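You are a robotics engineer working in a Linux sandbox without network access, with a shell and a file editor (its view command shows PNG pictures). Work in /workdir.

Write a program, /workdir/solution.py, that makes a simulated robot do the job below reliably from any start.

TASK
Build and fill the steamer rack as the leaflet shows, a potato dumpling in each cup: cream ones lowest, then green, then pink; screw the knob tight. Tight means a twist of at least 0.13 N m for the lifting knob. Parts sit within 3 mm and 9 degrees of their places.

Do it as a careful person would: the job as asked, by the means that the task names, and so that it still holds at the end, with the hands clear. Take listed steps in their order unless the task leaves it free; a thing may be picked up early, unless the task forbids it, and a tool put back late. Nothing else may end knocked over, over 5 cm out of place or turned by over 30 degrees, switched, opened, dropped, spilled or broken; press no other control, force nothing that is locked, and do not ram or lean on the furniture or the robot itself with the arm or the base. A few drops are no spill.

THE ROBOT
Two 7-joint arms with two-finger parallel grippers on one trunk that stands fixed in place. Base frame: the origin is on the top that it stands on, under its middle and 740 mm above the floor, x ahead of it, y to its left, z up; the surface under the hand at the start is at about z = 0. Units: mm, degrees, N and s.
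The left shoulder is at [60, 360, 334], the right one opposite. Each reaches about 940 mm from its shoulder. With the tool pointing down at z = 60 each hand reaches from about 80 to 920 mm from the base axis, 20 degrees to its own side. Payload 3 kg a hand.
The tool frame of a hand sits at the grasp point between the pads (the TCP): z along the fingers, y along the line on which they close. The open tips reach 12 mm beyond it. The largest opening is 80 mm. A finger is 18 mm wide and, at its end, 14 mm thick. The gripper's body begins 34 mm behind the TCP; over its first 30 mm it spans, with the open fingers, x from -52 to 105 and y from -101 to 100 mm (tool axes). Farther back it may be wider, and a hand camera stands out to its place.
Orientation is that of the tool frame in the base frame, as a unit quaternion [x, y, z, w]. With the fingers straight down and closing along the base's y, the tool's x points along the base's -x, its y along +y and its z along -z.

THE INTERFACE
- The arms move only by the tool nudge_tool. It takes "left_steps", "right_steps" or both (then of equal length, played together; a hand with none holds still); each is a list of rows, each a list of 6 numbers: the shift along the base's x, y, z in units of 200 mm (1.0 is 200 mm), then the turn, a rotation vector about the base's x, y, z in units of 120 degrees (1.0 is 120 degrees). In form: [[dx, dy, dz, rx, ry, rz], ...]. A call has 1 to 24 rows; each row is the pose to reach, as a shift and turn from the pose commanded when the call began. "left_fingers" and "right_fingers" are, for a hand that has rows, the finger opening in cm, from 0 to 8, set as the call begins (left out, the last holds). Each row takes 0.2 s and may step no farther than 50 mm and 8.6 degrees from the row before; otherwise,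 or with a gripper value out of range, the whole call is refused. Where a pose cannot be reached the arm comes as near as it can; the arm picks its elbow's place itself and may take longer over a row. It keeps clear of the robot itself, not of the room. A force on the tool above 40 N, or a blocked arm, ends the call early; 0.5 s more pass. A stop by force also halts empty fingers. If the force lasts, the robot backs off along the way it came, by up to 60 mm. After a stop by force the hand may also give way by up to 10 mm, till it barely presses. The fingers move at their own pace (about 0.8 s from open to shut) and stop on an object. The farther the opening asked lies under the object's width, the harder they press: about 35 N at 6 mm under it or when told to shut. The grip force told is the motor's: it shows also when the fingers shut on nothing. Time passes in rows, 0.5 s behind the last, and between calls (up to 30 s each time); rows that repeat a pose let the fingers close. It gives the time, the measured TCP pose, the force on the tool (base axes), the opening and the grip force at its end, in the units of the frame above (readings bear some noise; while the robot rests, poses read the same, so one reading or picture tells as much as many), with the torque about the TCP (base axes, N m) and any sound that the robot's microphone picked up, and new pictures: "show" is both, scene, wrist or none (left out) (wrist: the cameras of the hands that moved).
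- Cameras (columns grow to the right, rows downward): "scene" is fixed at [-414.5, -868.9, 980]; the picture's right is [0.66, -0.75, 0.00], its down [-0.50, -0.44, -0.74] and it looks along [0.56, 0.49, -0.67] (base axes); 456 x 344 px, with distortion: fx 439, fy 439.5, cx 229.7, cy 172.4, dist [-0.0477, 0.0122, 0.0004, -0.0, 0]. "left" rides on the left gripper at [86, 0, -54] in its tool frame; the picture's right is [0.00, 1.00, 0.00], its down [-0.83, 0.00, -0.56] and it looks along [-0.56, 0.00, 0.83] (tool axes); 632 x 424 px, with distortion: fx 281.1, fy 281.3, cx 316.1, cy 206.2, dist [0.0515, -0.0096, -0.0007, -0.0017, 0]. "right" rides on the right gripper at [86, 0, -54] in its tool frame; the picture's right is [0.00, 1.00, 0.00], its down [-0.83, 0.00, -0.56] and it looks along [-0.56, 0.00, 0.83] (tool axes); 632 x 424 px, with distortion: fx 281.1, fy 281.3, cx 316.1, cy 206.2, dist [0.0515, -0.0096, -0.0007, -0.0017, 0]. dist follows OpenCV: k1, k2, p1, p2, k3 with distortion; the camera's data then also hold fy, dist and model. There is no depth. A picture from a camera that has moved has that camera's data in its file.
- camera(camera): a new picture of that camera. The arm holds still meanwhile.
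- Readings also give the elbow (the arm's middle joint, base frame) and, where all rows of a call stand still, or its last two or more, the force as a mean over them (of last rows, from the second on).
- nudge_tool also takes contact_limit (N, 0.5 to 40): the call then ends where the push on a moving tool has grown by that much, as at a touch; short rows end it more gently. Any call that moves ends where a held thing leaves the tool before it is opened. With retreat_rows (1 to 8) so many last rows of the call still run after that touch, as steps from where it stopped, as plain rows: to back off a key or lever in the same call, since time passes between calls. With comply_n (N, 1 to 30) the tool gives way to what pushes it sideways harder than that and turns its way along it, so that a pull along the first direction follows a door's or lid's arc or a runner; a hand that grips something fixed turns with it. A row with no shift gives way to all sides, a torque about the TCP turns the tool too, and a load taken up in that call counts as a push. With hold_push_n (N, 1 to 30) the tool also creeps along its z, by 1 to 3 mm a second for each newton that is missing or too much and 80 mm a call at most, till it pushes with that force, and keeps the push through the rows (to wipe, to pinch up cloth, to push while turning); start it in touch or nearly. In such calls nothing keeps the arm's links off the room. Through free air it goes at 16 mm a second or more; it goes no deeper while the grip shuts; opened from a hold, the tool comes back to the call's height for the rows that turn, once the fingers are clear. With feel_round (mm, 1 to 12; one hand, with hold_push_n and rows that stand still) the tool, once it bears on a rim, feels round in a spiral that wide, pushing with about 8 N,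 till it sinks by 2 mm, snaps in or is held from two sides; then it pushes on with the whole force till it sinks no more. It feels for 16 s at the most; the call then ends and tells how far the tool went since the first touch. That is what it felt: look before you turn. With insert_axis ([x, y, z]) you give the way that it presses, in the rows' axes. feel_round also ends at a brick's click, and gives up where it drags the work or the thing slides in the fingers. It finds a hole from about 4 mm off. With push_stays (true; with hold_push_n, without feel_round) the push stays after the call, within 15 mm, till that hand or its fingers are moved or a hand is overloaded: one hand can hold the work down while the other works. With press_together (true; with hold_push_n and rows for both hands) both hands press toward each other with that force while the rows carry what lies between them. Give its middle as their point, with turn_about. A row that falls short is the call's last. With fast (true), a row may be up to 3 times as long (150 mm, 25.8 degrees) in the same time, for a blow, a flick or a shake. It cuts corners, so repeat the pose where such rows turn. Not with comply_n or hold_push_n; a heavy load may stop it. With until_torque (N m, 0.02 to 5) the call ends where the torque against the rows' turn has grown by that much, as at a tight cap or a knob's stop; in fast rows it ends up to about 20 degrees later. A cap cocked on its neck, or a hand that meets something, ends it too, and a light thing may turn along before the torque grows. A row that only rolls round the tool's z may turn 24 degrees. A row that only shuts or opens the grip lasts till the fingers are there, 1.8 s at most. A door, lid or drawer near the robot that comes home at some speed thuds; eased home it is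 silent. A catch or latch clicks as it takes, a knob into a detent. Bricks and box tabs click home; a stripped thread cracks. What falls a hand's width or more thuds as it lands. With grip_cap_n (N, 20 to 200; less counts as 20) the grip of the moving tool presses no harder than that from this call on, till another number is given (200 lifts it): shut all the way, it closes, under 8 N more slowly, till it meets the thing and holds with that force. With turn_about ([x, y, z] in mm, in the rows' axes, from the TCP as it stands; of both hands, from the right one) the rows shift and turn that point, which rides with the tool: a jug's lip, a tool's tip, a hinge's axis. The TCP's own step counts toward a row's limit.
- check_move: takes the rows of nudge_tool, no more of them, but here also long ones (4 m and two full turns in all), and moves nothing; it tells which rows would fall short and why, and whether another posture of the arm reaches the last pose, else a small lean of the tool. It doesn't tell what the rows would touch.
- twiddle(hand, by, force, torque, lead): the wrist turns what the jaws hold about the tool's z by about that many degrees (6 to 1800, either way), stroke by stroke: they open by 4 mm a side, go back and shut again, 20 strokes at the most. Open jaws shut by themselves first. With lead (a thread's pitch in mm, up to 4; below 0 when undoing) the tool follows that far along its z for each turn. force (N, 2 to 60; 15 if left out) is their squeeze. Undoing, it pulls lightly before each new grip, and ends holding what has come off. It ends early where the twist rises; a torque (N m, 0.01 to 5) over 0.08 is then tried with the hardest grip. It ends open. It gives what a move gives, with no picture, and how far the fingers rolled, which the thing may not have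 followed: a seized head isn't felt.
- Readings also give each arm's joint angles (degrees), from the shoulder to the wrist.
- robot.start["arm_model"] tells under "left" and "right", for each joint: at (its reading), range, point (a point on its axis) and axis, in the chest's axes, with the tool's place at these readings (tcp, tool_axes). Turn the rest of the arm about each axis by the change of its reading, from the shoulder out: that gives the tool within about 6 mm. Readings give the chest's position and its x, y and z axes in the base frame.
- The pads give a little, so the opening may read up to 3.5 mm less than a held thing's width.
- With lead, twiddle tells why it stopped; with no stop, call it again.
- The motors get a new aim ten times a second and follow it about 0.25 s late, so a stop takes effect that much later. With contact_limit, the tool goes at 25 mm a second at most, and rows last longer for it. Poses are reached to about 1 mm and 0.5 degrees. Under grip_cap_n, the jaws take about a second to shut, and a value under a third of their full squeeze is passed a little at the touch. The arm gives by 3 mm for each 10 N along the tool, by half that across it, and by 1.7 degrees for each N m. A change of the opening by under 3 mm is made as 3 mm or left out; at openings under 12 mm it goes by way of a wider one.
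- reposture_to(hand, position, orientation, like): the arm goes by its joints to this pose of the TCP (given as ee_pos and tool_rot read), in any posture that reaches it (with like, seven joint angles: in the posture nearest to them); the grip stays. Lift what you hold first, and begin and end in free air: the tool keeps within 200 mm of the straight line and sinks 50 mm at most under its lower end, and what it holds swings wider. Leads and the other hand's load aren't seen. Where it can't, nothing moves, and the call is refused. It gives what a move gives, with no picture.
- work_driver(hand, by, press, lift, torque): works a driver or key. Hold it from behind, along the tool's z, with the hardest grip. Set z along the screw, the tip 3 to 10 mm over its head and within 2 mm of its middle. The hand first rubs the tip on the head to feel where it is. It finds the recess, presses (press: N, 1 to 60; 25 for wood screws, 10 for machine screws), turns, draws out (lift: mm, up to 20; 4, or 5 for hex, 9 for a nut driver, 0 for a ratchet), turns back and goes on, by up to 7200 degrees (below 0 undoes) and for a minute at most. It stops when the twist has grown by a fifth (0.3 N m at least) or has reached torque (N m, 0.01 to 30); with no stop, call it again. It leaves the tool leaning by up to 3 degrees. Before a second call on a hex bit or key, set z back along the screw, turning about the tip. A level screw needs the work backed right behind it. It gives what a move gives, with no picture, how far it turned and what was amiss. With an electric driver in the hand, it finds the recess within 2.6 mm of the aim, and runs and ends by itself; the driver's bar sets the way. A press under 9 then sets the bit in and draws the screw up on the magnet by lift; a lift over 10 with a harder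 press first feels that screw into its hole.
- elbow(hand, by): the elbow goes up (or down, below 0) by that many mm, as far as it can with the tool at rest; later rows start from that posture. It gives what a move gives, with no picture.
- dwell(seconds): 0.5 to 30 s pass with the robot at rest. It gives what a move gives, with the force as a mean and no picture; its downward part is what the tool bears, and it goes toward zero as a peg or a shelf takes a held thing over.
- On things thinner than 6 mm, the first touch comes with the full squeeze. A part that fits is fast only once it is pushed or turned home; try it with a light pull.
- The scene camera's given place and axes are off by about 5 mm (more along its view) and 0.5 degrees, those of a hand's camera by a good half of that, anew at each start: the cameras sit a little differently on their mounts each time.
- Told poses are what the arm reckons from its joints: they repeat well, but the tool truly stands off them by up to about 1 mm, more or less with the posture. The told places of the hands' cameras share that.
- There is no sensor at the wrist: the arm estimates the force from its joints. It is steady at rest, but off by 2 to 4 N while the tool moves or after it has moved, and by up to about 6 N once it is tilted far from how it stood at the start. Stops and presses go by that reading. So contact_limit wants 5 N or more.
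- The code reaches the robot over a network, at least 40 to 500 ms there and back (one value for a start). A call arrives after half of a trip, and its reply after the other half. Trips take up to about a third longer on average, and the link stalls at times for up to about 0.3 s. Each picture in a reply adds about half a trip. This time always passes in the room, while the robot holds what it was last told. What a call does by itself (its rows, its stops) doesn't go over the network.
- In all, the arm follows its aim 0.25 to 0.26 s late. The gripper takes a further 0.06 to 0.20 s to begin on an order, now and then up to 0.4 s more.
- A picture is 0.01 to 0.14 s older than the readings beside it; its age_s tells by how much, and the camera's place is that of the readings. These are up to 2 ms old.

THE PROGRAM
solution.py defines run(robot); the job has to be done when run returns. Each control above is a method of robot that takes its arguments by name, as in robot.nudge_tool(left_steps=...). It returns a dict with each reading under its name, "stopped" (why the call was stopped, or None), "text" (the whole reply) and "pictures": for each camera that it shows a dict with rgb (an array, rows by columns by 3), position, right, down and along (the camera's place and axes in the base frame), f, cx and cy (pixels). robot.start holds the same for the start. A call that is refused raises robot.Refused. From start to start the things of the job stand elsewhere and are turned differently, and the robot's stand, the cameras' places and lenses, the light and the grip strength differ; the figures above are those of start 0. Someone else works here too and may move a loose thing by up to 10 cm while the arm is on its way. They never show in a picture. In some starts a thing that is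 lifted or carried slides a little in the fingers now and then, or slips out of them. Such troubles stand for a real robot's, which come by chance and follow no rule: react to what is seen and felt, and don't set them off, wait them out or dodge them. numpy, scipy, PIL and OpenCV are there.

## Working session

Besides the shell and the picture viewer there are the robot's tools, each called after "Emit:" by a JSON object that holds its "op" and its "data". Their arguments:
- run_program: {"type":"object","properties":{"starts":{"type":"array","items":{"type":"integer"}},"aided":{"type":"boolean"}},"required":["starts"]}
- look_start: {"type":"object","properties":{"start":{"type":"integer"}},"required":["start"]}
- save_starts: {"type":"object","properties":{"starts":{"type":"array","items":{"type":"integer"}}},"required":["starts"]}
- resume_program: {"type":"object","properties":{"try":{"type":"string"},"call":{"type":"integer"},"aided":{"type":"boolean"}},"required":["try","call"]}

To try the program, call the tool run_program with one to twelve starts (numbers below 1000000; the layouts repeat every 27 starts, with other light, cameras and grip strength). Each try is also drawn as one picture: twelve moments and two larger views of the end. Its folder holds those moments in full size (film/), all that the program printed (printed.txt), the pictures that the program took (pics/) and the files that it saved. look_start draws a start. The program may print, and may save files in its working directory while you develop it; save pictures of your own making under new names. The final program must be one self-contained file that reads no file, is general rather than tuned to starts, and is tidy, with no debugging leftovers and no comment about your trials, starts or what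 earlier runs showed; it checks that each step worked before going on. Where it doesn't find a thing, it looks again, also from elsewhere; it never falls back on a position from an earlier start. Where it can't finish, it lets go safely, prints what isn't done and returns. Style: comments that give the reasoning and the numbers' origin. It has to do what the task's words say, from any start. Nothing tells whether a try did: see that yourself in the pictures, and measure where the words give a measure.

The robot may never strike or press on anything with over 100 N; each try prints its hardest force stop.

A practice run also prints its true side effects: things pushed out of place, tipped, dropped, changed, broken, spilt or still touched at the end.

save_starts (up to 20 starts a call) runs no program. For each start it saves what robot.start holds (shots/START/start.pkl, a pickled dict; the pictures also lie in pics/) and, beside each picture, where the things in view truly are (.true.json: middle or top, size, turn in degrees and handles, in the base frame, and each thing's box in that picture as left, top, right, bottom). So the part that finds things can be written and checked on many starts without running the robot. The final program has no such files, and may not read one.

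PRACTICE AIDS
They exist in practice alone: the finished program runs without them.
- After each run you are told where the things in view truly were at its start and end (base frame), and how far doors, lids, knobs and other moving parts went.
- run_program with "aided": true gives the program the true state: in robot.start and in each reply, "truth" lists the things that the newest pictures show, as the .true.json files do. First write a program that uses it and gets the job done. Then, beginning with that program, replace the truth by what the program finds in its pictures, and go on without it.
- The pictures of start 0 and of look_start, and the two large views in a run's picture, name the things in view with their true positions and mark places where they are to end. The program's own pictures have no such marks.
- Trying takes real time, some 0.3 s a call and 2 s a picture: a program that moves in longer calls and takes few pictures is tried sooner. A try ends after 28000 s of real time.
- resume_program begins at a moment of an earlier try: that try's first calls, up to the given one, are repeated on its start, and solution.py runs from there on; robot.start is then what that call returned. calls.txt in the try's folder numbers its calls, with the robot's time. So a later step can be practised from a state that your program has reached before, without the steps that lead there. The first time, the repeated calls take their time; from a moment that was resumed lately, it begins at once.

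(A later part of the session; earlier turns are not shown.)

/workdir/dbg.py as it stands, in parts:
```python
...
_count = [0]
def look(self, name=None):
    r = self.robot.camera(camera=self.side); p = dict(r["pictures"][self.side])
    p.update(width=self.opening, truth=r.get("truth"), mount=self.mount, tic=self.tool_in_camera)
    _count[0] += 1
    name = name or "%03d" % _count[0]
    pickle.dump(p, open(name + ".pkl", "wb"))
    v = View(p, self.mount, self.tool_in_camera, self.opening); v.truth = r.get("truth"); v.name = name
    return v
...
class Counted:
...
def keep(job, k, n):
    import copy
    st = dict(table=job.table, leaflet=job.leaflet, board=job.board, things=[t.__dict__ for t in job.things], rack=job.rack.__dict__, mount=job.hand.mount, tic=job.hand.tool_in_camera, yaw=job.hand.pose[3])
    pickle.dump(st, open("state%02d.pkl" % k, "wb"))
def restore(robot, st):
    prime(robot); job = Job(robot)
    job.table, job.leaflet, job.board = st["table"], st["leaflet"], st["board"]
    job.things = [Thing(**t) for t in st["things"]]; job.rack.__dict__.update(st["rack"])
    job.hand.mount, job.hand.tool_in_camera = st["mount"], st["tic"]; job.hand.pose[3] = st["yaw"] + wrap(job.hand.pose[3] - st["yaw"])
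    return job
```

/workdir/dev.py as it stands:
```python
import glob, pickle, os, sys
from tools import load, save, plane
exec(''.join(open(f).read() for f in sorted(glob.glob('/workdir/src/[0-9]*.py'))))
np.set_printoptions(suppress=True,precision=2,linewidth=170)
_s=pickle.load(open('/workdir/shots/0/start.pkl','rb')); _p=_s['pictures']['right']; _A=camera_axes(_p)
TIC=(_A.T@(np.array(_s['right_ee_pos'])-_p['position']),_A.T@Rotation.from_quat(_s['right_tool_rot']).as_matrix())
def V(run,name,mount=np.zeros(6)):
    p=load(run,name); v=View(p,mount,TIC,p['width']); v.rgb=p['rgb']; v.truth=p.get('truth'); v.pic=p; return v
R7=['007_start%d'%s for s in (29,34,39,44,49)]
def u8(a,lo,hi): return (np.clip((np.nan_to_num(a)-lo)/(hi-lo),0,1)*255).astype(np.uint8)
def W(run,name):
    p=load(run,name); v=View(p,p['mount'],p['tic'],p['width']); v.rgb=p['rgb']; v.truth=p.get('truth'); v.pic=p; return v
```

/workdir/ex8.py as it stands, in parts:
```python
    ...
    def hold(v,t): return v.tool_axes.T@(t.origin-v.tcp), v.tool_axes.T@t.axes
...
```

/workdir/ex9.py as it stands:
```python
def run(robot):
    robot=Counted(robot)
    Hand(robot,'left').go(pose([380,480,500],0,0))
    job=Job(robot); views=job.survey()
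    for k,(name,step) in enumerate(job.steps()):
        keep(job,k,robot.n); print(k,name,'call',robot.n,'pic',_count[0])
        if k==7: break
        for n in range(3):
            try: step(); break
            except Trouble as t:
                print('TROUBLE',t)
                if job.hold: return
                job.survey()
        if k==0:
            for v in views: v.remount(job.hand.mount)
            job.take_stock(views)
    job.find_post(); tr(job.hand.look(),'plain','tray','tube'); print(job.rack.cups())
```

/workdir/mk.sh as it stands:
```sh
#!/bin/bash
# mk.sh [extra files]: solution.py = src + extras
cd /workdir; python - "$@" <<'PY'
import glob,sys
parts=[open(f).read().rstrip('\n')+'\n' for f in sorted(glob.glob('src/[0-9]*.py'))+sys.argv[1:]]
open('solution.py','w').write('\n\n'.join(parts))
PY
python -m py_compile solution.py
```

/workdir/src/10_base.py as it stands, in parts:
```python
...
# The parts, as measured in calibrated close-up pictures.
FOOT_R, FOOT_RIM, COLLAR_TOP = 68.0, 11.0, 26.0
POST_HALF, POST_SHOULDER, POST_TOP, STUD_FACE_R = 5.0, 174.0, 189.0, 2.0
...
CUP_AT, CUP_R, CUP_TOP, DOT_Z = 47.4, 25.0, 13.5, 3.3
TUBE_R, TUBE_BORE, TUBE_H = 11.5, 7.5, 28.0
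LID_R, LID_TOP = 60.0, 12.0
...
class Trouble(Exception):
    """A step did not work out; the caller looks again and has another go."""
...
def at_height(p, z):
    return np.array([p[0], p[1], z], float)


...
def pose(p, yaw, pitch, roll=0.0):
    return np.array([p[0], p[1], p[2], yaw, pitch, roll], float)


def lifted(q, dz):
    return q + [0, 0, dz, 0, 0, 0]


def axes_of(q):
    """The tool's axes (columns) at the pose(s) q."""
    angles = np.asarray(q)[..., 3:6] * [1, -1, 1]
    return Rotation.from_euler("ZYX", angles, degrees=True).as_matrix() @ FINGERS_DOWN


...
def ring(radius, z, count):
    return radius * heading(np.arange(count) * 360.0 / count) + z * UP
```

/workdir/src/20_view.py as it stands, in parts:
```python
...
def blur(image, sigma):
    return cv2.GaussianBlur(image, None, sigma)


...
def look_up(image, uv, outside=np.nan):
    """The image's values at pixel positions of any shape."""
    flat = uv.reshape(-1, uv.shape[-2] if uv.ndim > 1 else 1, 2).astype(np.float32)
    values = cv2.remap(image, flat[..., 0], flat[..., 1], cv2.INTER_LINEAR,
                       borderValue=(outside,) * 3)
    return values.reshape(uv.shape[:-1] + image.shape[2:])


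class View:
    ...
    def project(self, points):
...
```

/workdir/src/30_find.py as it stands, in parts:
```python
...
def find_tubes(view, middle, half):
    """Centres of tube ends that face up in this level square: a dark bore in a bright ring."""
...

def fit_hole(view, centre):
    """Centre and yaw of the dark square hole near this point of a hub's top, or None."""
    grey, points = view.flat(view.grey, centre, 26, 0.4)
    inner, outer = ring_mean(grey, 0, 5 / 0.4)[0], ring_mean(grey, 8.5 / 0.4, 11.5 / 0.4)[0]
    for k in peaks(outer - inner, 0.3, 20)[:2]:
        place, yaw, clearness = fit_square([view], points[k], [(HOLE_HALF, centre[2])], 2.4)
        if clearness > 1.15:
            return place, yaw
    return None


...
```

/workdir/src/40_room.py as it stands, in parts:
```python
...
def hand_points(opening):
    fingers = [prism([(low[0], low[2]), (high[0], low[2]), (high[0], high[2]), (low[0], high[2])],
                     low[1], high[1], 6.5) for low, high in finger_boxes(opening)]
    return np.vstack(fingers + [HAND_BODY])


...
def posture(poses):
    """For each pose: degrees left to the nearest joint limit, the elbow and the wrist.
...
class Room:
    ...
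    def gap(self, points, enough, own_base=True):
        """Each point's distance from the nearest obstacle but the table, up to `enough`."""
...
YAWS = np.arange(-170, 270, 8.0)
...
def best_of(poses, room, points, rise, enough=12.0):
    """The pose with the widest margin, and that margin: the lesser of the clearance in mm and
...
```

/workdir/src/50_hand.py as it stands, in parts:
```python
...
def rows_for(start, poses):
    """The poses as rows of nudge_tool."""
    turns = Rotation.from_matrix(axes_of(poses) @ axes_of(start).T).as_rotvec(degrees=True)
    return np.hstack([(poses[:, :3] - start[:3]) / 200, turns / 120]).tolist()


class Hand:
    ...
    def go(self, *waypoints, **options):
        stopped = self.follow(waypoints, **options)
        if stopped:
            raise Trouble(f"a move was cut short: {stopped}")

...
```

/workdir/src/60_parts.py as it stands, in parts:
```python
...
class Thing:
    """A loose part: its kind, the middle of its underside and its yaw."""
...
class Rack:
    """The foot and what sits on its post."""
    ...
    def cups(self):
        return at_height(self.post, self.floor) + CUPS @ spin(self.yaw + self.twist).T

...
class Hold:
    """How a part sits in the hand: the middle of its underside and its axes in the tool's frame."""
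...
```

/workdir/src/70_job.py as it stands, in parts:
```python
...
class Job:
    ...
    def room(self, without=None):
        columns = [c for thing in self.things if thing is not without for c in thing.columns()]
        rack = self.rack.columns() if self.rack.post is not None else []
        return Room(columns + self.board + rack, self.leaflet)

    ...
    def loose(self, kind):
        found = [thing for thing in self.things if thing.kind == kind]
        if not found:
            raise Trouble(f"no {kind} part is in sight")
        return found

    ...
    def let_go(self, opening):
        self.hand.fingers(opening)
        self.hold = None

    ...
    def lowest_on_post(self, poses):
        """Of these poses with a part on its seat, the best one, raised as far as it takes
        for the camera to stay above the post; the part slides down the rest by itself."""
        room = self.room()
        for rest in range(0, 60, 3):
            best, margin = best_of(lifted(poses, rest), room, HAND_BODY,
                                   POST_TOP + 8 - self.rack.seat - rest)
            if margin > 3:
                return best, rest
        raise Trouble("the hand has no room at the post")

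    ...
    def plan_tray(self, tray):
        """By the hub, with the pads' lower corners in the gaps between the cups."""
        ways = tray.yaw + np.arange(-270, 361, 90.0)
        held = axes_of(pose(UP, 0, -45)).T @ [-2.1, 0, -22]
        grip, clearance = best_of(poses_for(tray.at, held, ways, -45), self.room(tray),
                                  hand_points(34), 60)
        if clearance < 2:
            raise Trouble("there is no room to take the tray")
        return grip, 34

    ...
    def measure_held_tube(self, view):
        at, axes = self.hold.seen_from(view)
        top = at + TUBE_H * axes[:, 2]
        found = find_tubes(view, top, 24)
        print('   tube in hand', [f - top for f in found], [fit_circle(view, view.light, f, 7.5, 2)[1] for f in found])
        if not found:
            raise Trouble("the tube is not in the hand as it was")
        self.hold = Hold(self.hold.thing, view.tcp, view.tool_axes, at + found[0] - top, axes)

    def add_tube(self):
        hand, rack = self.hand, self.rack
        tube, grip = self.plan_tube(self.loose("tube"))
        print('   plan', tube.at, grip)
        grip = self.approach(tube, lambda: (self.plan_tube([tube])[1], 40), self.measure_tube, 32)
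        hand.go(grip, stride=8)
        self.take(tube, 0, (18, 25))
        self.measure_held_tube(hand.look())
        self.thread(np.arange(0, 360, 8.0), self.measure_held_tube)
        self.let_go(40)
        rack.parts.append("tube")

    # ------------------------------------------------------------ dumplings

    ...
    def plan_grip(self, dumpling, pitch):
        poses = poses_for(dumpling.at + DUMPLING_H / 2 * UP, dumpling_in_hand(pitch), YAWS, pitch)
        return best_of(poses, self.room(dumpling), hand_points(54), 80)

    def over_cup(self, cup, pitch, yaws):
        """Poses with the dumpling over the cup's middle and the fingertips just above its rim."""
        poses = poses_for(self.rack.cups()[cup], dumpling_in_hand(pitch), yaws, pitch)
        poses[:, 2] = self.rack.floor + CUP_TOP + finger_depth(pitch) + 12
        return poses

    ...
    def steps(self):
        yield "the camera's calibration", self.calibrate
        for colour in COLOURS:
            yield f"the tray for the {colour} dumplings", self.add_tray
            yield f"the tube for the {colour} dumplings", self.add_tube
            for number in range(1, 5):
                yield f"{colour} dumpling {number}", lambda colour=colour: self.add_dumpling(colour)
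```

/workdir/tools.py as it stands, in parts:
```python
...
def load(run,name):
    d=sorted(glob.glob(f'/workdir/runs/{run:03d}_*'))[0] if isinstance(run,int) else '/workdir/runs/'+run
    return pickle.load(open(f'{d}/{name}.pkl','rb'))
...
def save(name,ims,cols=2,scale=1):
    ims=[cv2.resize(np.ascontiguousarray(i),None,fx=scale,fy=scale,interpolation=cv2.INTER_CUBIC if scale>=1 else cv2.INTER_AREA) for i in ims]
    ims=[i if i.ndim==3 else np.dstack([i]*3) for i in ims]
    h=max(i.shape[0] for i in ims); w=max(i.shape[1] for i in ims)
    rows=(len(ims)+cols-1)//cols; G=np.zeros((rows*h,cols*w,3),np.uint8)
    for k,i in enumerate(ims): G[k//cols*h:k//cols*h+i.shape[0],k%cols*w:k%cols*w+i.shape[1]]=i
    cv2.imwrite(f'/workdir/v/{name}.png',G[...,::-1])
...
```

View /workdir/v/a.png

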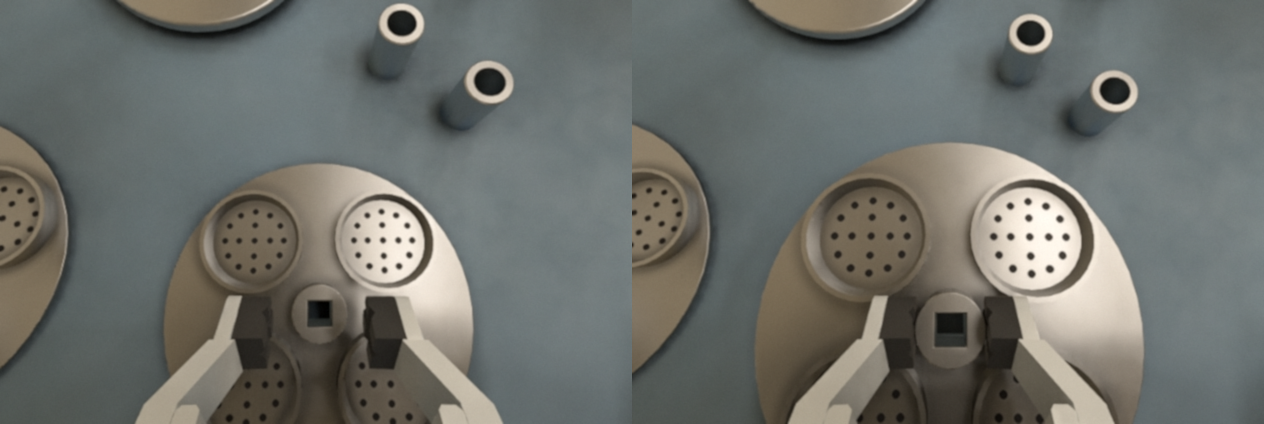

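```bash
cd /workdir && sed -i 's/if margin > 3:/if margin > 2:/; s/\[-2.1, 0, -22\]/[-3, 0, -22]/' src/70_job.py && ./mk.sh dbg.py ex9.py
```

```text
(no output)
```

Emit:
{"op": "run_program", "data": {"starts": [29], "aided": true}}

```text
start 29: the program ran to its end; ended at 103 s after 59 calls; force stops 0; side effects: steam spacer0 is still touched; picture: runs/018_start29/film.png
truly, at the start (base frame, mm): steamer foot middle [348.0, -232.0, 94.0], turned -95.0 degrees; plain dumpling middle [224.0, -610.0, 25.0], turned -89.0 degrees; plain dumpling middle [368.0, -606.0, 25.0], turned -89.0 degrees; plain dumpling middle [296.0, -608.0, 25.0], turned -89.0 degrees; plain dumpling middle [221.0, -474.0, 25.0], turned -89.0 degrees; steamer tray middle [244.0, -24.0, 9.0], turned -81.0 degrees; spacer tube middle [181.0, -142.0, 14.0], turned -81.0 degrees; spinach dumpling middle [366.0, -538.0, 25.0], turned -89.0 degrees; spinach dumpling middle [363.0, -402.0, 25.0], turned -89.0 degrees; spinach dumpling middle [223.0, -542.0, 25.0], turned -89.0 degrees; spinach dumpling middle [295.0, -540.0, 25.0], turned -89.0 degrees; steamer tray middle [449.0, -19.0, 9.0], turned -103.0 degrees; spacer tube middle [225.0, -168.0, 14.0], turned -110.0 degrees; beet dumpling middle [293.0, -472.0, 25.0], turned -89.0 degrees; beet dumpling middle [365.0, -470.0, 25.0], turned -89.0 degrees; beet dumpling middle [220.0, -406.0, 25.0], turned -89.0 degrees
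truly, at the end (base frame, mm): steamer foot middle [348.0, -232.0, 94.0], turned -95.0 degrees; plain dumpling middle [224.0, -610.0, 25.0], turned -89.0 degrees; plain dumpling middle [368.0, -606.0, 25.0], turned -89.0 degrees; plain dumpling middle [296.0, -608.0, 25.0], turned -89.0 degrees; plain dumpling middle [221.0, -474.0, 25.0], turned -89.0 degrees; steamer tray middle [348.0, -233.0, 33.0], turned -95.0 degrees; spacer tube middle [180.0, -143.0, 49.0], turned -81.0 degrees; spinach dumpling middle [366.0, -538.0, 25.0], turned -89.0 degrees; spinach dumpling middle [363.0, -402.0, 25.0], turned -89.0 degrees; spinach dumpling middle [223.0, -542.0, 25.0], turned -89.0 degrees; spinach dumpling middle [295.0, -540.0, 25.0], turned -89.0 degrees; steamer tray middle [449.0, -19.0, 9.0], turned -103.0 degrees; spacer tube middle [225.0, -168.0, 14.0], turned -110.0 degrees; beet dumpling middle [293.0, -472.0, 25.0], turned -89.0 degrees; beet dumpling middle [365.0, -470.0, 25.0], turned -89.0 degrees; beet dumpling middle [220.0, -406.0, 25.0], turned -89.0 degrees
0 the camera's calibration call 8 pic 3
1 the tray for the cream dumplings call 14 pic 6
   post (array([ 348.33, -232.6 ,    0.  ]), np.float64(84.60676945670264))
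   tray [244.91 -24.44   0.19] 8.925729478793922 0.0776612792613551 41
   tray [244.86 -24.4    0.28] 8.907075286926844 0.09986614575634284 42
   met False [ 1.01  0.14 -0.1   0.03  0.31 -0.01]
   grip 24.4 25.6
   tray in hand [ 1.27  1.29 -0.56] 0.1 -0.0 36
   lowest [ 348.17 -230.77   96.47   84.7   -44.46    0.01] 48
   tray in hand [-0.01  0.    0.01] 0.1 0.0 36
   tray in hand [ 0.04 -0.    0.01] 0.0 -0.0 36
   stud [array([ -0.17,  -0.19, 189.  ])] [  0.55  -0.19 177.36]
   tray in hand [0.1  0.74 0.03] 2.7 0.3 36
   wiggled None [  0.7    0.85 167.39] [-1.1  2.5 -0.9]
   lowered None [-0.09  0.39 74.76] [-1.2  4.4  0.7]
   seated [ 0.01 -0.19 24.16] 0.47779045525860653 0.11201558922616979
2 the tube for the cream dumplings call 51 pic 16
   plan [ 180.72 -142.28    0.  ] [ 185.72 -142.45   23.     -2.    -38.      0.  ]
   tube in hand [] []
TROUBLE the tube is not in the hand as it was
```

```bash
cd /workdir && sed -i 's/COLLAR_TOP = 68.0, 11.0, 26.0/COLLAR_TOP = 68.0, 11.0, 24.0/' src/10_base.py && cat >> dev.py <<'EOF'
from PIL import Image
def show(ims,name='a',cols=2):
    ims=[i if i.ndim==3 else np.dstack([i]*3) for i in ims]
    h=max(i.shape[0] for i in ims); w=max(i.shape[1] for i in ims)
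    ims=[np.pad(i,((0,h-i.shape[0]),(0,w-i.shape[1]),(0,0))) for i in ims]
    while len(ims)%cols: ims.append(np.zeros_like(ims[0]))
    Image.fromarray(np.vstack([np.hstack(ims[k:k+cols]) for k in range(0,len(ims),cols)])).save('/workdir/v/%s.png'%name)
def crop(v,p,half=60,z=3):
    c=v.project(p); M=np.array([[z,0,-z*(c[0]-half)],[0,z,-z*(c[1]-half)]],float)
    return cv2.warpAffine(v.rgb,M,(2*half*z,2*half*z),flags=cv2.INTER_CUBIC)
EOF
ls runs/018_start29/*.pkl | tail -5; python -c "
from dev import *
show([W('018_start29',n).rgb for n in ('014','016','017','018')])"
```

```text
runs/018_start29/017.pkl
runs/018_start29/018.pkl
runs/018_start29/state00.pkl
runs/018_start29/state01.pkl
runs/018_start29/state02.pkl
```

View /workdir/v/a.png

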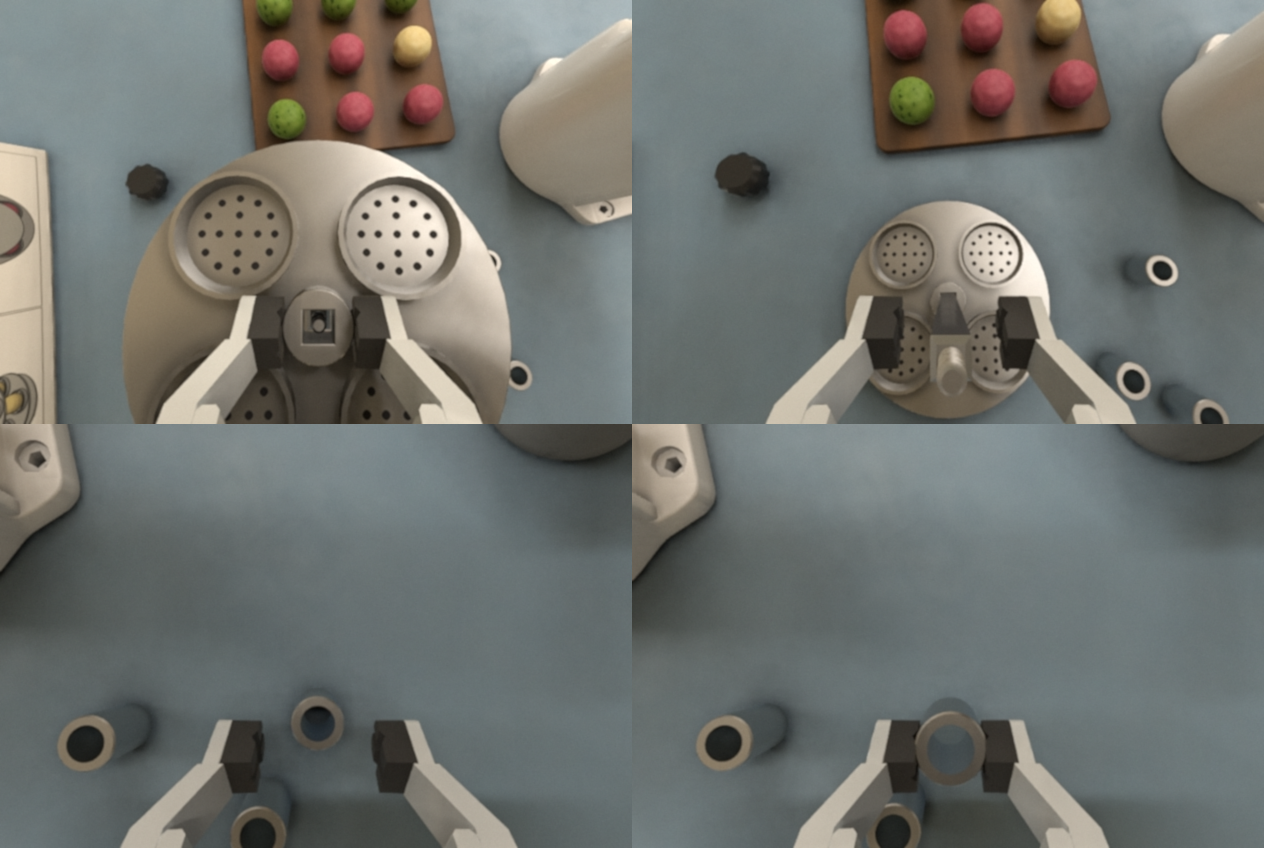

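```bash
cd /workdir && python - <<'EOF'
p='src/30_find.py'; s=open(p).read()
b=s.index('def fit_hole(')
s=s[:b]+'''def fit_rings(view, centre, radii, play):
    """Centre of concentric level circles whose edges show best within `play` of this point,
    whatever lies behind them; and how much they stand out. Their size tells their height."""
    step = max(radii) / 80
    half = 1.2 * max(radii) + play
    flat = blur(np.nan_to_num(view.flat(view.log, centre, half, step)[0]), 1.5)
    slopes, normals = np.gradient(flat, axis=(0, 1)), ring(1, 0, 60)[:, :2]

    def strength(shifts, size):
        total = 0
        for radius in radii:
            at = (shifts[:, None] + size * radius * normals + half)[..., ::-1] / step
            across = sum(look_up(slopes[k], at, 0) * normals[:, k, None] for k in (0, 1))
            total = total + np.sqrt(np.linalg.norm(across, axis=2)).mean(1)
        return total

    grid = np.stack(np.meshgrid(*[np.linspace(-1, 1, 21)] * 2), -1).reshape(-1, 2)
    shift, size, typical = np.zeros(2), 1.0, None
    for span, growth in ((play, 0.08), (play / 8, 0.02)):
        sizes = size + growth * np.linspace(-1, 1, 11)
        scores = np.array([strength(shift + span * grid, s) for s in sizes])
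        which, place = np.unravel_index(scores.argmax(), scores.shape)
        shift, size, typical = shift + span * grid[place], sizes[which], typical or np.median(scores)
    return view.eye + (centre + at_height(shift, 0) - view.eye) / size, scores.max() / typical


'''+s[b:]
open(p,'w').write(s)
EOF
cat > t7.py <<'EOF'
from dev import *
import time
for n,c in (('017',[180.5,-142.3,28]),('018',[180.5,-142.3,63])):
    v=W('018_start29',n); c=np.array(c,float); print(v.tcp,[t['centre'] for t in v.truth if 'tube' in t['name']][:1])
    for radii in ((7.5,),(11.0,),(7.5,11.0),(7.5,11.25),(7.5,11.5)):
        t=time.time(); print(n,radii,fit_rings(v,c,radii,5),round(time.time()-t,2))
v=W('018_start29','016')
for z in (27,24+18): print(fit_rings(v,np.array([348.3,-232.6,z]),(76,) if z==27 else (12.5,),5))
EOF
python t7.py
```

```text
[ 185.75 -142.38   55.96] [[181.0, -142.0, 14.0]]
017 (7.5,) (array([ 182.38, -142.53,   23.88]), np.float64(2.833829961509834)) 0.07
017 (11.0,) (array([ 179.54, -142.63,   33.71]), np.float64(1.6607275134347452)) 0.06
017 (7.5, 11.0) (array([ 181.77, -142.42,   26.48]), np.float64(1.9698624617404081)) 0.11
017 (7.5, 11.25) (array([ 181.12, -142.61,   28.5 ]), np.float64(2.093159473027436)) 0.11
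017 (7.5, 11.5) (array([ 181.64, -142.61,   26.48]), np.float64(2.217170500738075)) 0.12
[ 186.13 -143.21   58.29] [[180.0, -143.0, 49.0]]
018 (7.5,) (array([ 181.  , -143.3 ,   63.37]), np.float64(1.6695311517888742)) 0.06
018 (11.0,) (array([ 179.66, -143.31,   65.51]), np.float64(2.5401657738357772)) 0.06
018 (7.5, 11.0) (array([ 179.96, -143.31,   65.16]), np.float64(1.9563668068650488)) 0.1
018 (7.5, 11.25) (array([ 180.44, -143.36,   63.73]), np.float64(1.995199527009364)) 0.1
018 (7.5, 11.5) (array([ 181.06, -143.36,   61.88]), np.float64(1.99560959989495)) 0.1
(array([ 348.28, -231.04,   31.36]), np.float64(1.5311364547609914))
(array([ 352.15, -225.77,   18.98]), np.float64(1.577522353098043))
```

```bash
cd /workdir && python - <<'EOF'
p='src/10_base.py'; s=open(p).read()
s=s.replace("TUBE_R, TUBE_BORE, TUBE_H = 11.5,","TUBE_R, TUBE_BORE, TUBE_H = 11.25,"); open(p,'w').write(s)
p='src/70_job.py'; s=open(p).read()
a=s.index("        found = find_tubes(view, top, 24)"); b=s.index("    def add_tube")
s=s[:a]+'''        found, clearness = fit_rings(view, top, (TUBE_BORE, TUBE_R), 5)
        print('   tube in hand', found - top, round(clearness, 2))
        if clearness < 1.4:
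            raise Trouble("the tube is not in the hand as it was")
        self.hold = Hold(self.hold.thing, view.tcp, view.tool_axes, at + found - top, axes)

'''+s[b:]
s=s.replace('''        self.let_go(40)
''','''        self.let_go(40)
        hand.go(lifted(hand.pose, 50))
        hand.look()
''')
open(p,'w').write(s)
EOF
cat > res.sh <<'EOF'
#!/bin/bash
# res.sh RUN K LAST CALL: dev build that resumes at step K of RUN and stops before step LAST
cd /workdir; cat > ex_res.py <<EOT
def run(robot):
    robot=Counted(robot); robot.n=$4
    job=restore(robot,pickle.load(open('/workdir/runs/$1/state%02d.pkl'%$2,'rb')))
    for k,(name,step) in list(enumerate(job.steps()))[$2:]:
        keep(job,k,robot.n); print(k,name,'call',robot.n,'pic',_count[0])
        if k==$3: break
        try: step()
        except Trouble as t: print('TROUBLE',t); return
EOT
./mk.sh dbg.py ex_res.py
EOF
chmod +x res.sh; ./res.sh 018_start29 2 7 51
```

```text
(no output)
```

Emit:
{"op": "resume_program", "data": {"try": "018_start29", "call": 51, "aided": true}}

```text
start 29: the program ran to its end; ended at 222 s after 72 calls; force stops 0; side effects: none; picture: runs/019_start29/film.png
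truly, at the start (base frame, mm): steamer foot middle [348.0, -232.0, 94.0], turned -95.0 degrees; plain dumpling middle [224.0, -610.0, 25.0], turned -89.0 degrees; plain dumpling middle [368.0, -606.0, 25.0], turned -89.0 degrees; plain dumpling middle [296.0, -608.0, 25.0], turned -89.0 degrees; plain dumpling middle [221.0, -474.0, 25.0], turned -89.0 degrees; steamer tray middle [244.0, -24.0, 9.0], turned -81.0 degrees; spacer tube middle [181.0, -142.0, 14.0], turned -81.0 degrees; spinach dumpling middle [366.0, -538.0, 25.0], turned -89.0 degrees; spinach dumpling middle [363.0, -402.0, 25.0], turned -89.0 degrees; spinach dumpling middle [223.0, -542.0, 25.0], turned -89.0 degrees; spinach dumpling middle [295.0, -540.0, 25.0], turned -89.0 degrees; steamer tray middle [449.0, -19.0, 9.0], turned -103.0 degrees; spacer tube middle [225.0, -168.0, 14.0], turned -110.0 degrees; beet dumpling middle [293.0, -472.0, 25.0], turned -89.0 degrees; beet dumpling middle [365.0, -470.0, 25.0], turned -89.0 degrees; beet dumpling middle [220.0, -406.0, 25.0], turned -89.0 degrees
truly, at the end (base frame, mm): steamer foot middle [348.0, -232.0, 94.0], turned -95.0 degrees; plain dumpling middle [377.0, -269.0, 42.0], turned -65.0 degrees; plain dumpling middle [382.0, -202.0, 42.0], turned -57.0 degrees; plain dumpling middle [318.0, -199.0, 42.0], turned 39.0 degrees; plain dumpling middle [221.0, -474.0, 25.0], turned -89.0 degrees; steamer tray middle [348.0, -233.0, 33.0], turned -95.0 degrees; spacer tube middle [348.0, -233.0, 56.0], turned -34.0 degrees; spinach dumpling middle [366.0, -538.0, 25.0], turned -89.0 degrees; spinach dumpling middle [363.0, -402.0, 25.0], turned -89.0 degrees; spinach dumpling middle [223.0, -542.0, 25.0], turned -89.0 degrees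; spinach dumpling middle [295.0, -540.0, 25.0], turned -89.0 degrees; steamer tray middle [449.0, -19.0, 9.0], turned -103.0 degrees; spacer tube middle [225.0, -168.0, 14.0], turned -110.0 degrees; beet dumpling middle [293.0, -472.0, 25.0], turned -89.0 degrees; beet dumpling middle [365.0, -470.0, 25.0], turned -89.0 degrees; beet dumpling middle [220.0, -406.0, 25.0], turned -89.0 degrees
2 the tube for the cream dumplings call 53 pic 0
   plan [ 180.72 -142.28    0.  ] [ 185.72 -142.45   23.     -2.    -38.      0.  ]
   tube in hand [-0.5  -0.19 -0.37] 1.97
   lowest [ 352.45 -229.11   98.17   38.08  -38.17    0.06] 33
   tube in hand [0.12 0.06 0.  ] 2.14
   tube in hand [ 0.16  0.08 -0.37] 2.16
   stud [array([  0.31,  -0.03, 189.  ])] [  0.12   0.33 176.57]
   tube in hand [ 0.03  0.02 -0.37] 2.24
   wiggled None [ -0.06   0.08 167.4 ] [-1.3  0.8 -0.1]
   lowered None [-0.1  -0.04 76.31] [0.  1.7 0.6]
3 cream dumpling 1 call 79 pic 6
   margins [np.float64(7.5), -50, np.float64(7.4), np.float64(7.8)]
   plan 1 [ 296.17 -608.21   10.  ] [ 295.99 -608.09   32.32  -34.    -25.      0.  ] [ 317.97 -196.77   64.18   94.    -25.      0.  ]
   grip 35.8 2.6
4 cream dumpling 2 call 93 pic 10
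   margins [np.float64(7.7), -50, np.float64(7.8)]
   plan 0 [ 368.61 -606.64   10.  ] [ 368.43 -606.52   32.32  -34.    -25.      0.  ] [ 384.53 -202.29   64.18   -2.    -25.      0.  ]
   grip 35.8 2.8
5 cream dumpling 3 call 108 pic 14
   margins [-50, np.float64(7.7)]
   plan 3 [ 223.49 -610.14   10.  ] [ 223.32 -610.02   32.32  -34.    -25.      0.  ] [ 378.79 -269.05   64.18  -10.    -25.      0.  ]
   grip 35.9 2.7
6 cream dumpling 4 call 123 pic 18
TROUBLE no dumpling can be brought to an empty cup
```

```bash
cd /workdir
python -c "
from dev import *
show([W('019_start29',n).rgb for n in ('006','008','009','018')])"
cat > t7.py <<'EOF'
from dev import *
st=pickle.load(open('runs/019_start29/state06.pkl','rb'))
job=Job.__new__(Job); job.table, job.leaflet, job.board = st["table"], st["leaflet"], st["board"]
job.things = [Thing(**t) for t in st["things"]]; job.rack=Rack(); job.rack.__dict__.update(st["rack"])
d=job.loose('cream')[0]; print(d.at, job.rack.cups()[2])
for p in (-55,-45,-35,-25,-15,0,12,20,28):
    print(p,job.plan_grip(d,p), best_of(job.over_cup(2,p,YAWS),job.room(),hand_points(46),POST_TOP-job.rack.floor-20))
EOF
python t7.py
```

```text
[ 220.41 -474.52   10.  ] [ 312.21 -263.34   24.  ]
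-55 (array([ 223.76, -476.16,   31.38,  -26.  ,  -55.  ,    0.  ]), np.float64(-5.461345164482092)) (array([ 312.73, -267.03,   63.76,  -82.  ,  -55.  ,    0.  ]), np.float64(1.578745502272879))
-45 (array([ 222.46, -475.91,   31.92,  -34.  ,  -45.  ,    0.  ]), np.float64(0.6645574055549073)) (array([ 312.55, -265.8 ,   64.35,  -82.  ,  -45.  ,    0.  ]), np.float64(0.48409071483806265))
-35 (array([ 221.27, -475.29,   32.24,  -42.  ,  -35.  ,    0.  ]), np.float64(6.0088071176585345)) (array([ 313.32, -263.07,   64.49,   14.  ,  -35.  ,    0.  ]), np.float64(-1.6408916538329996))
-25 (array([ 220.3 , -474.34,   32.32,  -58.  ,  -25.  ,    0.  ]), np.float64(1.7991950635188119)) (array([ 312.18, -263.13,   64.18,  -82.  ,  -25.  ,    0.  ]), np.float64(-0.5672760139463051))
-15 (array([ 220.02, -474.06,   31.91,  -50.  ,  -15.  ,    0.  ]), np.float64(-3.6902832161684103)) (array([ 312.12, -262.75,   63.42,  -82.  ,  -15.  ,    0.  ]), np.float64(-1.0016038326870387))
0 (array([ 220.41, -474.52,   31.5 ,   -2.  ,    0.  ,    0.  ]), np.float64(-99.0)) (array([ 312.21, -263.34,   61.5 ,    6.  ,    0.  ,    0.  ]), np.float64(-1.3894084268677256))
12 (array([ 219.98, -474.27,   31.76,  150.  ,   12.  ,    0.  ]), np.float64(-6.03115436917642)) (array([ 312.17, -262.85,   63.11,   94.  ,   12.  ,    0.  ]), np.float64(-0.9206097162299329))
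20 (array([ 219.77, -474.15,   32.22,  150.  ,   20.  ,    0.  ]), np.float64(-0.1789051933853898)) (array([ 312.16, -262.61,   63.85,   94.  ,   20.  ,    0.  ]), np.float64(-1.8340462822422978))
28 (array([ 220.48, -474.71,   32.32,  110.  ,   28.  ,    0.  ]), np.float64(2.413626925764947)) (array([ 312.22, -263.54,   64.32,   94.  ,   28.  ,    0.  ]), np.float64(-1.4028409274679632))
```

View /workdir/v/a.png

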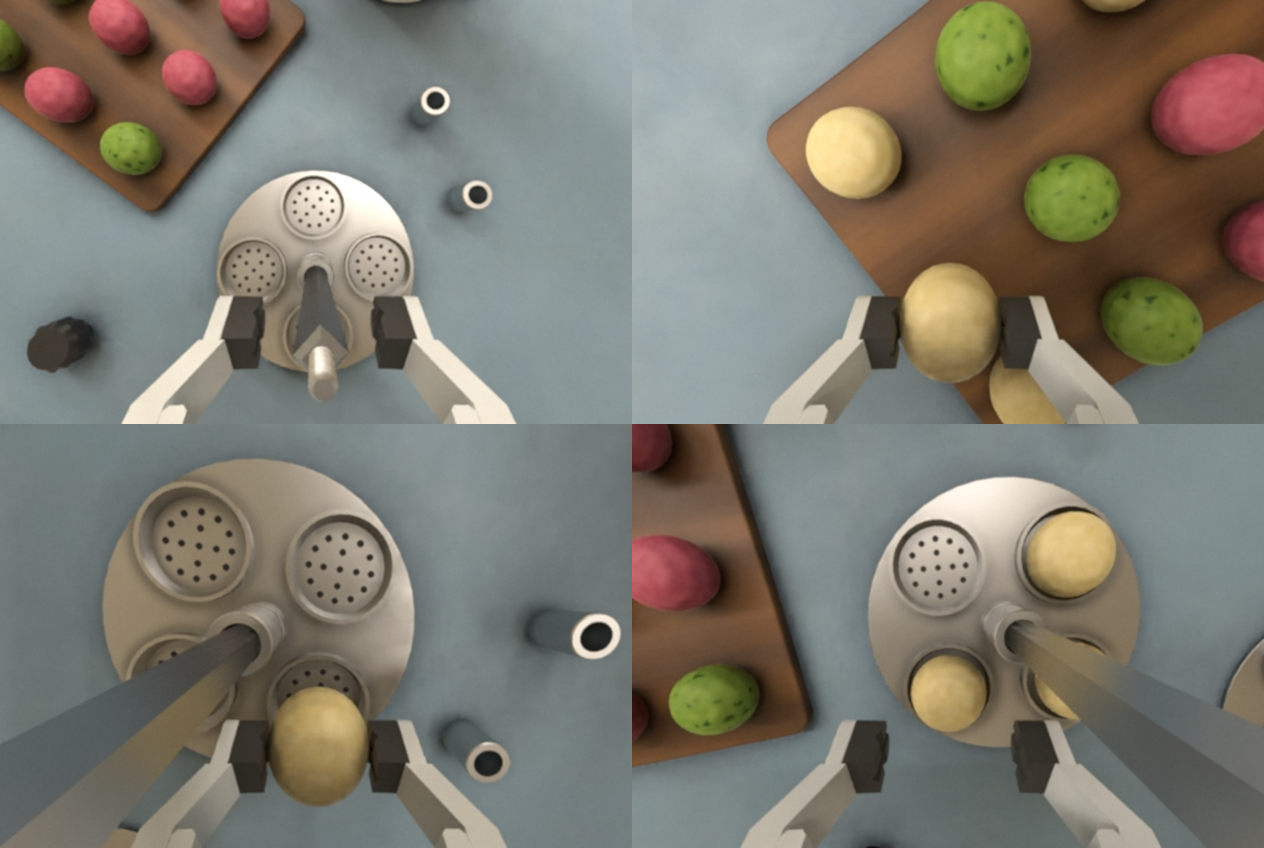

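```bash
cd /workdir && cat > t7.py <<'EOF'
from dev import *
st=pickle.load(open('runs/019_start29/state06.pkl','rb'))
job=Job.__new__(Job); job.table, job.leaflet, job.board = st["table"], st["leaflet"], st["board"]
job.things = [Thing(**t) for t in st["things"]]; job.rack=Rack(); job.rack.__dict__.update(st["rack"])
room=job.room(); pts=hand_points(46)
Y=np.arange(-130,260,15.)
print('    ',' '.join('%7d'%y for y in Y))
for p in (-55,-45,-35,-25,-15,0,8,14,20,28):
    P=job.over_cup(2,p,Y); sp=posture(P)[0]
    cl=[room.gap(pts@axes_of(q).T+q[:3],12).min() for q in P]
    print('%4d'%p,' '.join('%3d/%-3d'%(c,max(s,-99)) for c,s in zip(cl,sp)))
s=pickle.load(open('shots/0/start.pkl','rb'))
for j in s['arm_model']['right']['joints'] if isinstance(s['arm_model']['right'],dict) and 'joints' in s['arm_model']['right'] else [s['arm_model']['right']]: print(j)
EOF
python t7.py
```

```text
        -130    -115    -100     -85     -70     -55     -40     -25     -10       5      20      35      50      65      80      95     110     125     140     155     170     185     200     215     230     245
 -55   4/-35   9/-20   8/-5    3/9    -4/11   -3/11   -6/11   -7/11  -10/11   -9/11   -5/11   -5/11   -5/11   -5/11  -10/11   -9/11  -10/11   -3/9    -3/5    -2/2     4/-8    8/-27  10/-69  12/-30   4/-14   9/-29
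 -45  12/-35   9/-20   8/-5    2/6    -4/10   -3/11   -5/11   -6/11   -2/11   -2/11   -2/11   -3/11   -2/11   -2/11   -3/11   -4/11   -7/11   -4/7    -3/3    -3/-2    5/-12   8/-68  10/-85  12/-70  12/-16   9/-29
 -35  -3/-35   0/-20   8/-5    1/5    -5/7    -3/10   -5/11   -5/11   -3/11   -2/11   -3/11   -3/11   -3/11   -2/11   -2/11   -4/10   -5/7    -3/5    -3/4    -4/-3    4/-12   8/-31  -1/-70  -2/-66  -3/-15   0/-29
 -25  -3/-35   0/-21   8/-6    1/4    -5/5    -3/6    -3/7    -3/9    -2/10   -1/11   -4/11   -3/11   -3/11   -2/9    -3/7    -3/6    -4/5    -3/4    -3/3    -4/-2    4/-7    8/-13  -1/-17  -2/-14  -3/-14   0/-28
 -15  -2/-36   7/-21   8/-6    2/3    -4/5    -2/5    -3/6    -2/6    -3/6    -2/6    -4/6    -4/6    -3/6    -2/6    -3/6    -2/5    -4/4    -3/4    -4/4    -3/2     5/-1    8/-3    3/-4   -3/-3   -2/-13   7/-28
   0  -3/-35   0/-20  -3/-5   -4/4    -4/4    -3/4    -3/4    -2/4    -3/4     0/4    -4/4    -2/4    -3/4    -1/4    -3/4    -4/4    -4/4    -3/4    -3/4    -2/4    -3/4     0/4    -3/4    -2/0    -3/-14   0/-29
   8  -2/-35  -2/-20  -4/-5   -4/5    -4/4    -3/4    -3/3    -2/4     1/4     5/3    -4/3    -3/4    -3/3    -1/4     6/3    -1/3    -4/5    -3/5    -3/6    -2/5    -3/5    -1/5    -2/6    -3/0    -2/-14  -2/-29
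  14  -2/-35  -2/-20  -4/-5   -2/5    -4/4    -3/3    -3/4    -3/2     5/0     5/-2    0/-3    0/-3    0/0     0/2     8/4     2/3    -4/5    -3/5    -3/6    -2/5    -4/6    -1/6    -3/6    -4/0    -2/-14  -2/-29
  20  -2/-35  -2/-20  -3/-5   -3/6    -4/5    -3/3    -3/4    -4/0     4/-5    6/-7    3/-8    5/-7    5/-5    2/-1    8/3     1/4    -5/5    -3/6    -4/6    -3/6    -2/7    -1/8    -3/8    -3/0    -2/-14  -2/-29
  28  -2/-35  -2/-20  -4/-6   -3/7    -4/5    -3/4    -3/3    -4/-3    4/-8    8/-19   7/-24  12/-20  10/-9    7/-4    8/3     1/3    -5/6    -3/7    -4/9    -4/10   -4/11   -1/11   -2/11   -4/0    -2/-14  -2/-29
{'at': [-30.45, -25.17, 0.88, 149.19, 0.48, 55.97, -29.84], 'range': [[-164.0, 164.0], [-99.0, 99.0], [-164.0, 164.0], [6.0, 174.0], [-164.0, 164.0], [-33.0, 179.0], [-209.0, 119.0]], 'point': [[60.0, -360.0, 0.0], [60.0, -360.0, 0.0], [-55.8, -291.9, 286.0], [9.2, -328.6, 321.1], [325.4, -509.8, 174.6], [325.4, -509.8, 174.6], [401.7, -553.7, 67.6]], 'axis': [[0.0, 0.0, 1.0], [0.5068, 0.8621, 0.0], [-0.3666, 0.2155, 0.9051], [0.4948, 0.869, -0.0065], [0.7184, -0.4132, -0.5596], [0.4989, 0.8667, 0.0005], [0.0003, 0.0004, -1.0]], 'slides': [False, False, False, False, False, False, False], 'tcp': [401.7, -553.6, -32.4], 'tool_axes': [[-1.0, 0.0015, -0.0003], [0.0015, 1.0, 0.0004], [0.0003, 0.0004, -1.0]]}
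```

```bash
cd /workdir && cat > ex11.py <<'EOF'
def run(robot):
    job=restore(robot,pickle.load(open('/workdir/runs/019_start29/state06.pkl','rb'))); H=job.hand
    H.go(lifted(H.pose,200)); H.go(pose([380,-250,300],0,-25))
    home=H.pose.copy()
    def ok(q):
        top=lifted(q,200); mid=(home+top)/2
        way=[home+(top-home)*t for t in np.linspace(0,1,11)[1:]]+[lifted(q,dz) for dz in np.linspace(180,0,10)]
        # rows as rotation vectors from home, unwrapped
        t=robot.check_move(right_steps=rows_for(H.pose,np.array(way)))['text']
        return t.split('truth')[0]
    seen=set()
    for p,ys in ((-45,(-85,-92,-100,-108,-116,140,150,160,170)),(-25,(-92,-100,-108,-116,140,150,160,170)),(-15,(-100,-108,160,170,178)),(14,(-10,5,20,80,95)),(24,(-10,65,80,95))):
        for y in ys:
            q=job.over_cup(2,p,[y])[0]; t=ok(q)
            sp=[round(float(posture(lifted(q,dz)[None])[0][0]),1) for dz in (200,130,70,0)]
            print(p,y,sp,'OK' if 'every row is in reach' in t else t[:330].replace('\n',' '))
EOF
./mk.sh dbg.py ex11.py
```

```text
(no output)
```

Emit:
{"op": "resume_program", "data": {"try": "019_start29", "call": 123, "aided": true}}

```text
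start 29: the program ran to its end; ended at 233 s after 35 calls; force stops 0; side effects: none; picture: runs/020_start29/film.png
truly, at the start (base frame, mm): steamer foot middle [348.0, -232.0, 94.0], turned -95.0 degrees; plain dumpling middle [224.0, -610.0, 25.0], turned -89.0 degrees; plain dumpling middle [368.0, -606.0, 25.0], turned -89.0 degrees; plain dumpling middle [296.0, -608.0, 25.0], turned -89.0 degrees; plain dumpling middle [221.0, -474.0, 25.0], turned -89.0 degrees; steamer tray middle [244.0, -24.0, 9.0], turned -81.0 degrees; spacer tube middle [181.0, -142.0, 14.0], turned -81.0 degrees; spinach dumpling middle [366.0, -538.0, 25.0], turned -89.0 degrees; spinach dumpling middle [363.0, -402.0, 25.0], turned -89.0 degrees; spinach dumpling middle [223.0, -542.0, 25.0], turned -89.0 degrees; spinach dumpling middle [295.0, -540.0, 25.0], turned -89.0 degrees; steamer tray middle [449.0, -19.0, 9.0], turned -103.0 degrees; spacer tube middle [225.0, -168.0, 14.0], turned -110.0 degrees; beet dumpling middle [293.0, -472.0, 25.0], turned -89.0 degrees; beet dumpling middle [365.0, -470.0, 25.0], turned -89.0 degrees; beet dumpling middle [220.0, -406.0, 25.0], turned -89.0 degrees
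truly, at the end (base frame, mm): steamer foot middle [348.0, -232.0, 94.0], turned -95.0 degrees; plain dumpling middle [377.0, -269.0, 42.0], turned -65.0 degrees; plain dumpling middle [382.0, -202.0, 42.0], turned -57.0 degrees; plain dumpling middle [318.0, -199.0, 42.0], turned 39.0 degrees; plain dumpling middle [221.0, -474.0, 25.0], turned -89.0 degrees; steamer tray middle [348.0, -233.0, 33.0], turned -95.0 degrees; spacer tube middle [348.0, -233.0, 56.0], turned -34.0 degrees; spinach dumpling middle [366.0, -538.0, 25.0], turned -89.0 degrees; spinach dumpling middle [363.0, -402.0, 25.0], turned -89.0 degrees; spinach dumpling middle [223.0, -542.0, 25.0], turned -89.0 degrees; spinach dumpling middle [295.0, -540.0, 25.0], turned -89.0 degrees; steamer tray middle [449.0, -19.0, 9.0], turned -103.0 degrees; spacer tube middle [225.0, -168.0, 14.0], turned -110.0 degrees; beet dumpling middle [293.0, -472.0, 25.0], turned -89.0 degrees; beet dumpling middle [365.0, -470.0, 25.0], turned -89.0 degrees; beet dumpling middle [220.0, -406.0, 25.0], turned -89.0 degrees
17, 18, 19, 20 (row 11: the arm would meet the robot's body; short by 7.0 mm and 0.0 degrees; another posture of the arm reaches the last pose)
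-15 170 [-0.8, -6.5, -5.2, -1.1] right hand would fall short: row 11, 12, 13, 14, 15, 16, 17, 18, 19, 20 (row 11: the arm would meet the robot's body; short by 17.0 mm and 0.0 degrees; another posture of the arm reaches the last pose)
-15 178 [-2.2, -6.9, -5.4, -2.9] right hand would fall short: row 11, 12, 13, 14, 15, 16, 17, 18, 19, 20 (row 11: the arm would meet the robot's body; short by 21.0 mm and 3.0 degrees; another posture of the arm reaches the last pose)
14 -10 [-0.3, -5.9, -5.6, -0.6] right hand would fall short: row 11, 12, 13, 14, 15, 16, 17, 18, 19, 20 (row 11: joint 2, 4 at its end (1 is at the shoulder); short by 11.0 mm and 0.0 degrees; another posture of the arm reaches the last pose)
14 5 [-2.0, -7.6, -6.0, -2.5] right hand would fall short: row 11, 12, 13, 14, 15, 16, 17, 18, 19, 20 (row 11: joint 2, 4 at its end (1 is at the shoulder); short by 19.0 mm and 0.0 degrees; another posture of the arm reaches the last pose)
14 20 [-2.3, -7.6, -5.6, -3.3] right hand would fall short: row 11, 12, 13, 14, 15, 16, 17, 18, 19, 20 (row 11: joint 2, 4 at its end (1 is at the shoulder); short by 21.0 mm and 0.0 degrees; another posture of the arm reaches the last pose)
14 80 [0.2, -2.3, -2.4, 4.8] right hand would fall short: row 14, 15, 16, 17, 18, 19, 20 (row 14: the arm would meet the robot's body; short by 17.0 mm and 0.0 degrees; another posture of the arm reaches the last pose)
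14 95 [0.1, 0.1, -1.2, 3.8] OK
24 -10 [-6.1, -11.1, -5.5, -7.0] right hand would fall short: row 10, 11, 12, 13, 14, 15, 16, 17, 18, 19, 20 (row 10: joint 2, 4 at its end (1 is at the shoulder); short by 11.0 mm and 6.0 degrees; another posture of the arm reaches the last pose)
24 65 [-2.5, -8.5, -6.4, -2.6] right hand would fall short: row 10, 11, 12, 13, 14, 15, 16, 17, 18, 19, 20 (row 10: the arm would meet the robot's body; short by 4.0 mm and 4.0 degrees; another posture of the arm reaches the last pose)
24 80 [0.9, -4.2, -4.3, 3.5] right hand would fall short: row 12, 13, 14, 15, 16, 17, 18, 19, 20 (row 12: the arm would meet the robot's body; short by 17.0 mm and 0.0 degrees; another posture of the arm reaches the last pose)
24 95 [3.3, -0.0, -0.4, 4.4] right hand would fall short: row 16, 17 (row 16: the arm would meet the robot's body; short by 12.0 mm and 0.0 degrees; another posture of the arm reaches the last pose)
```

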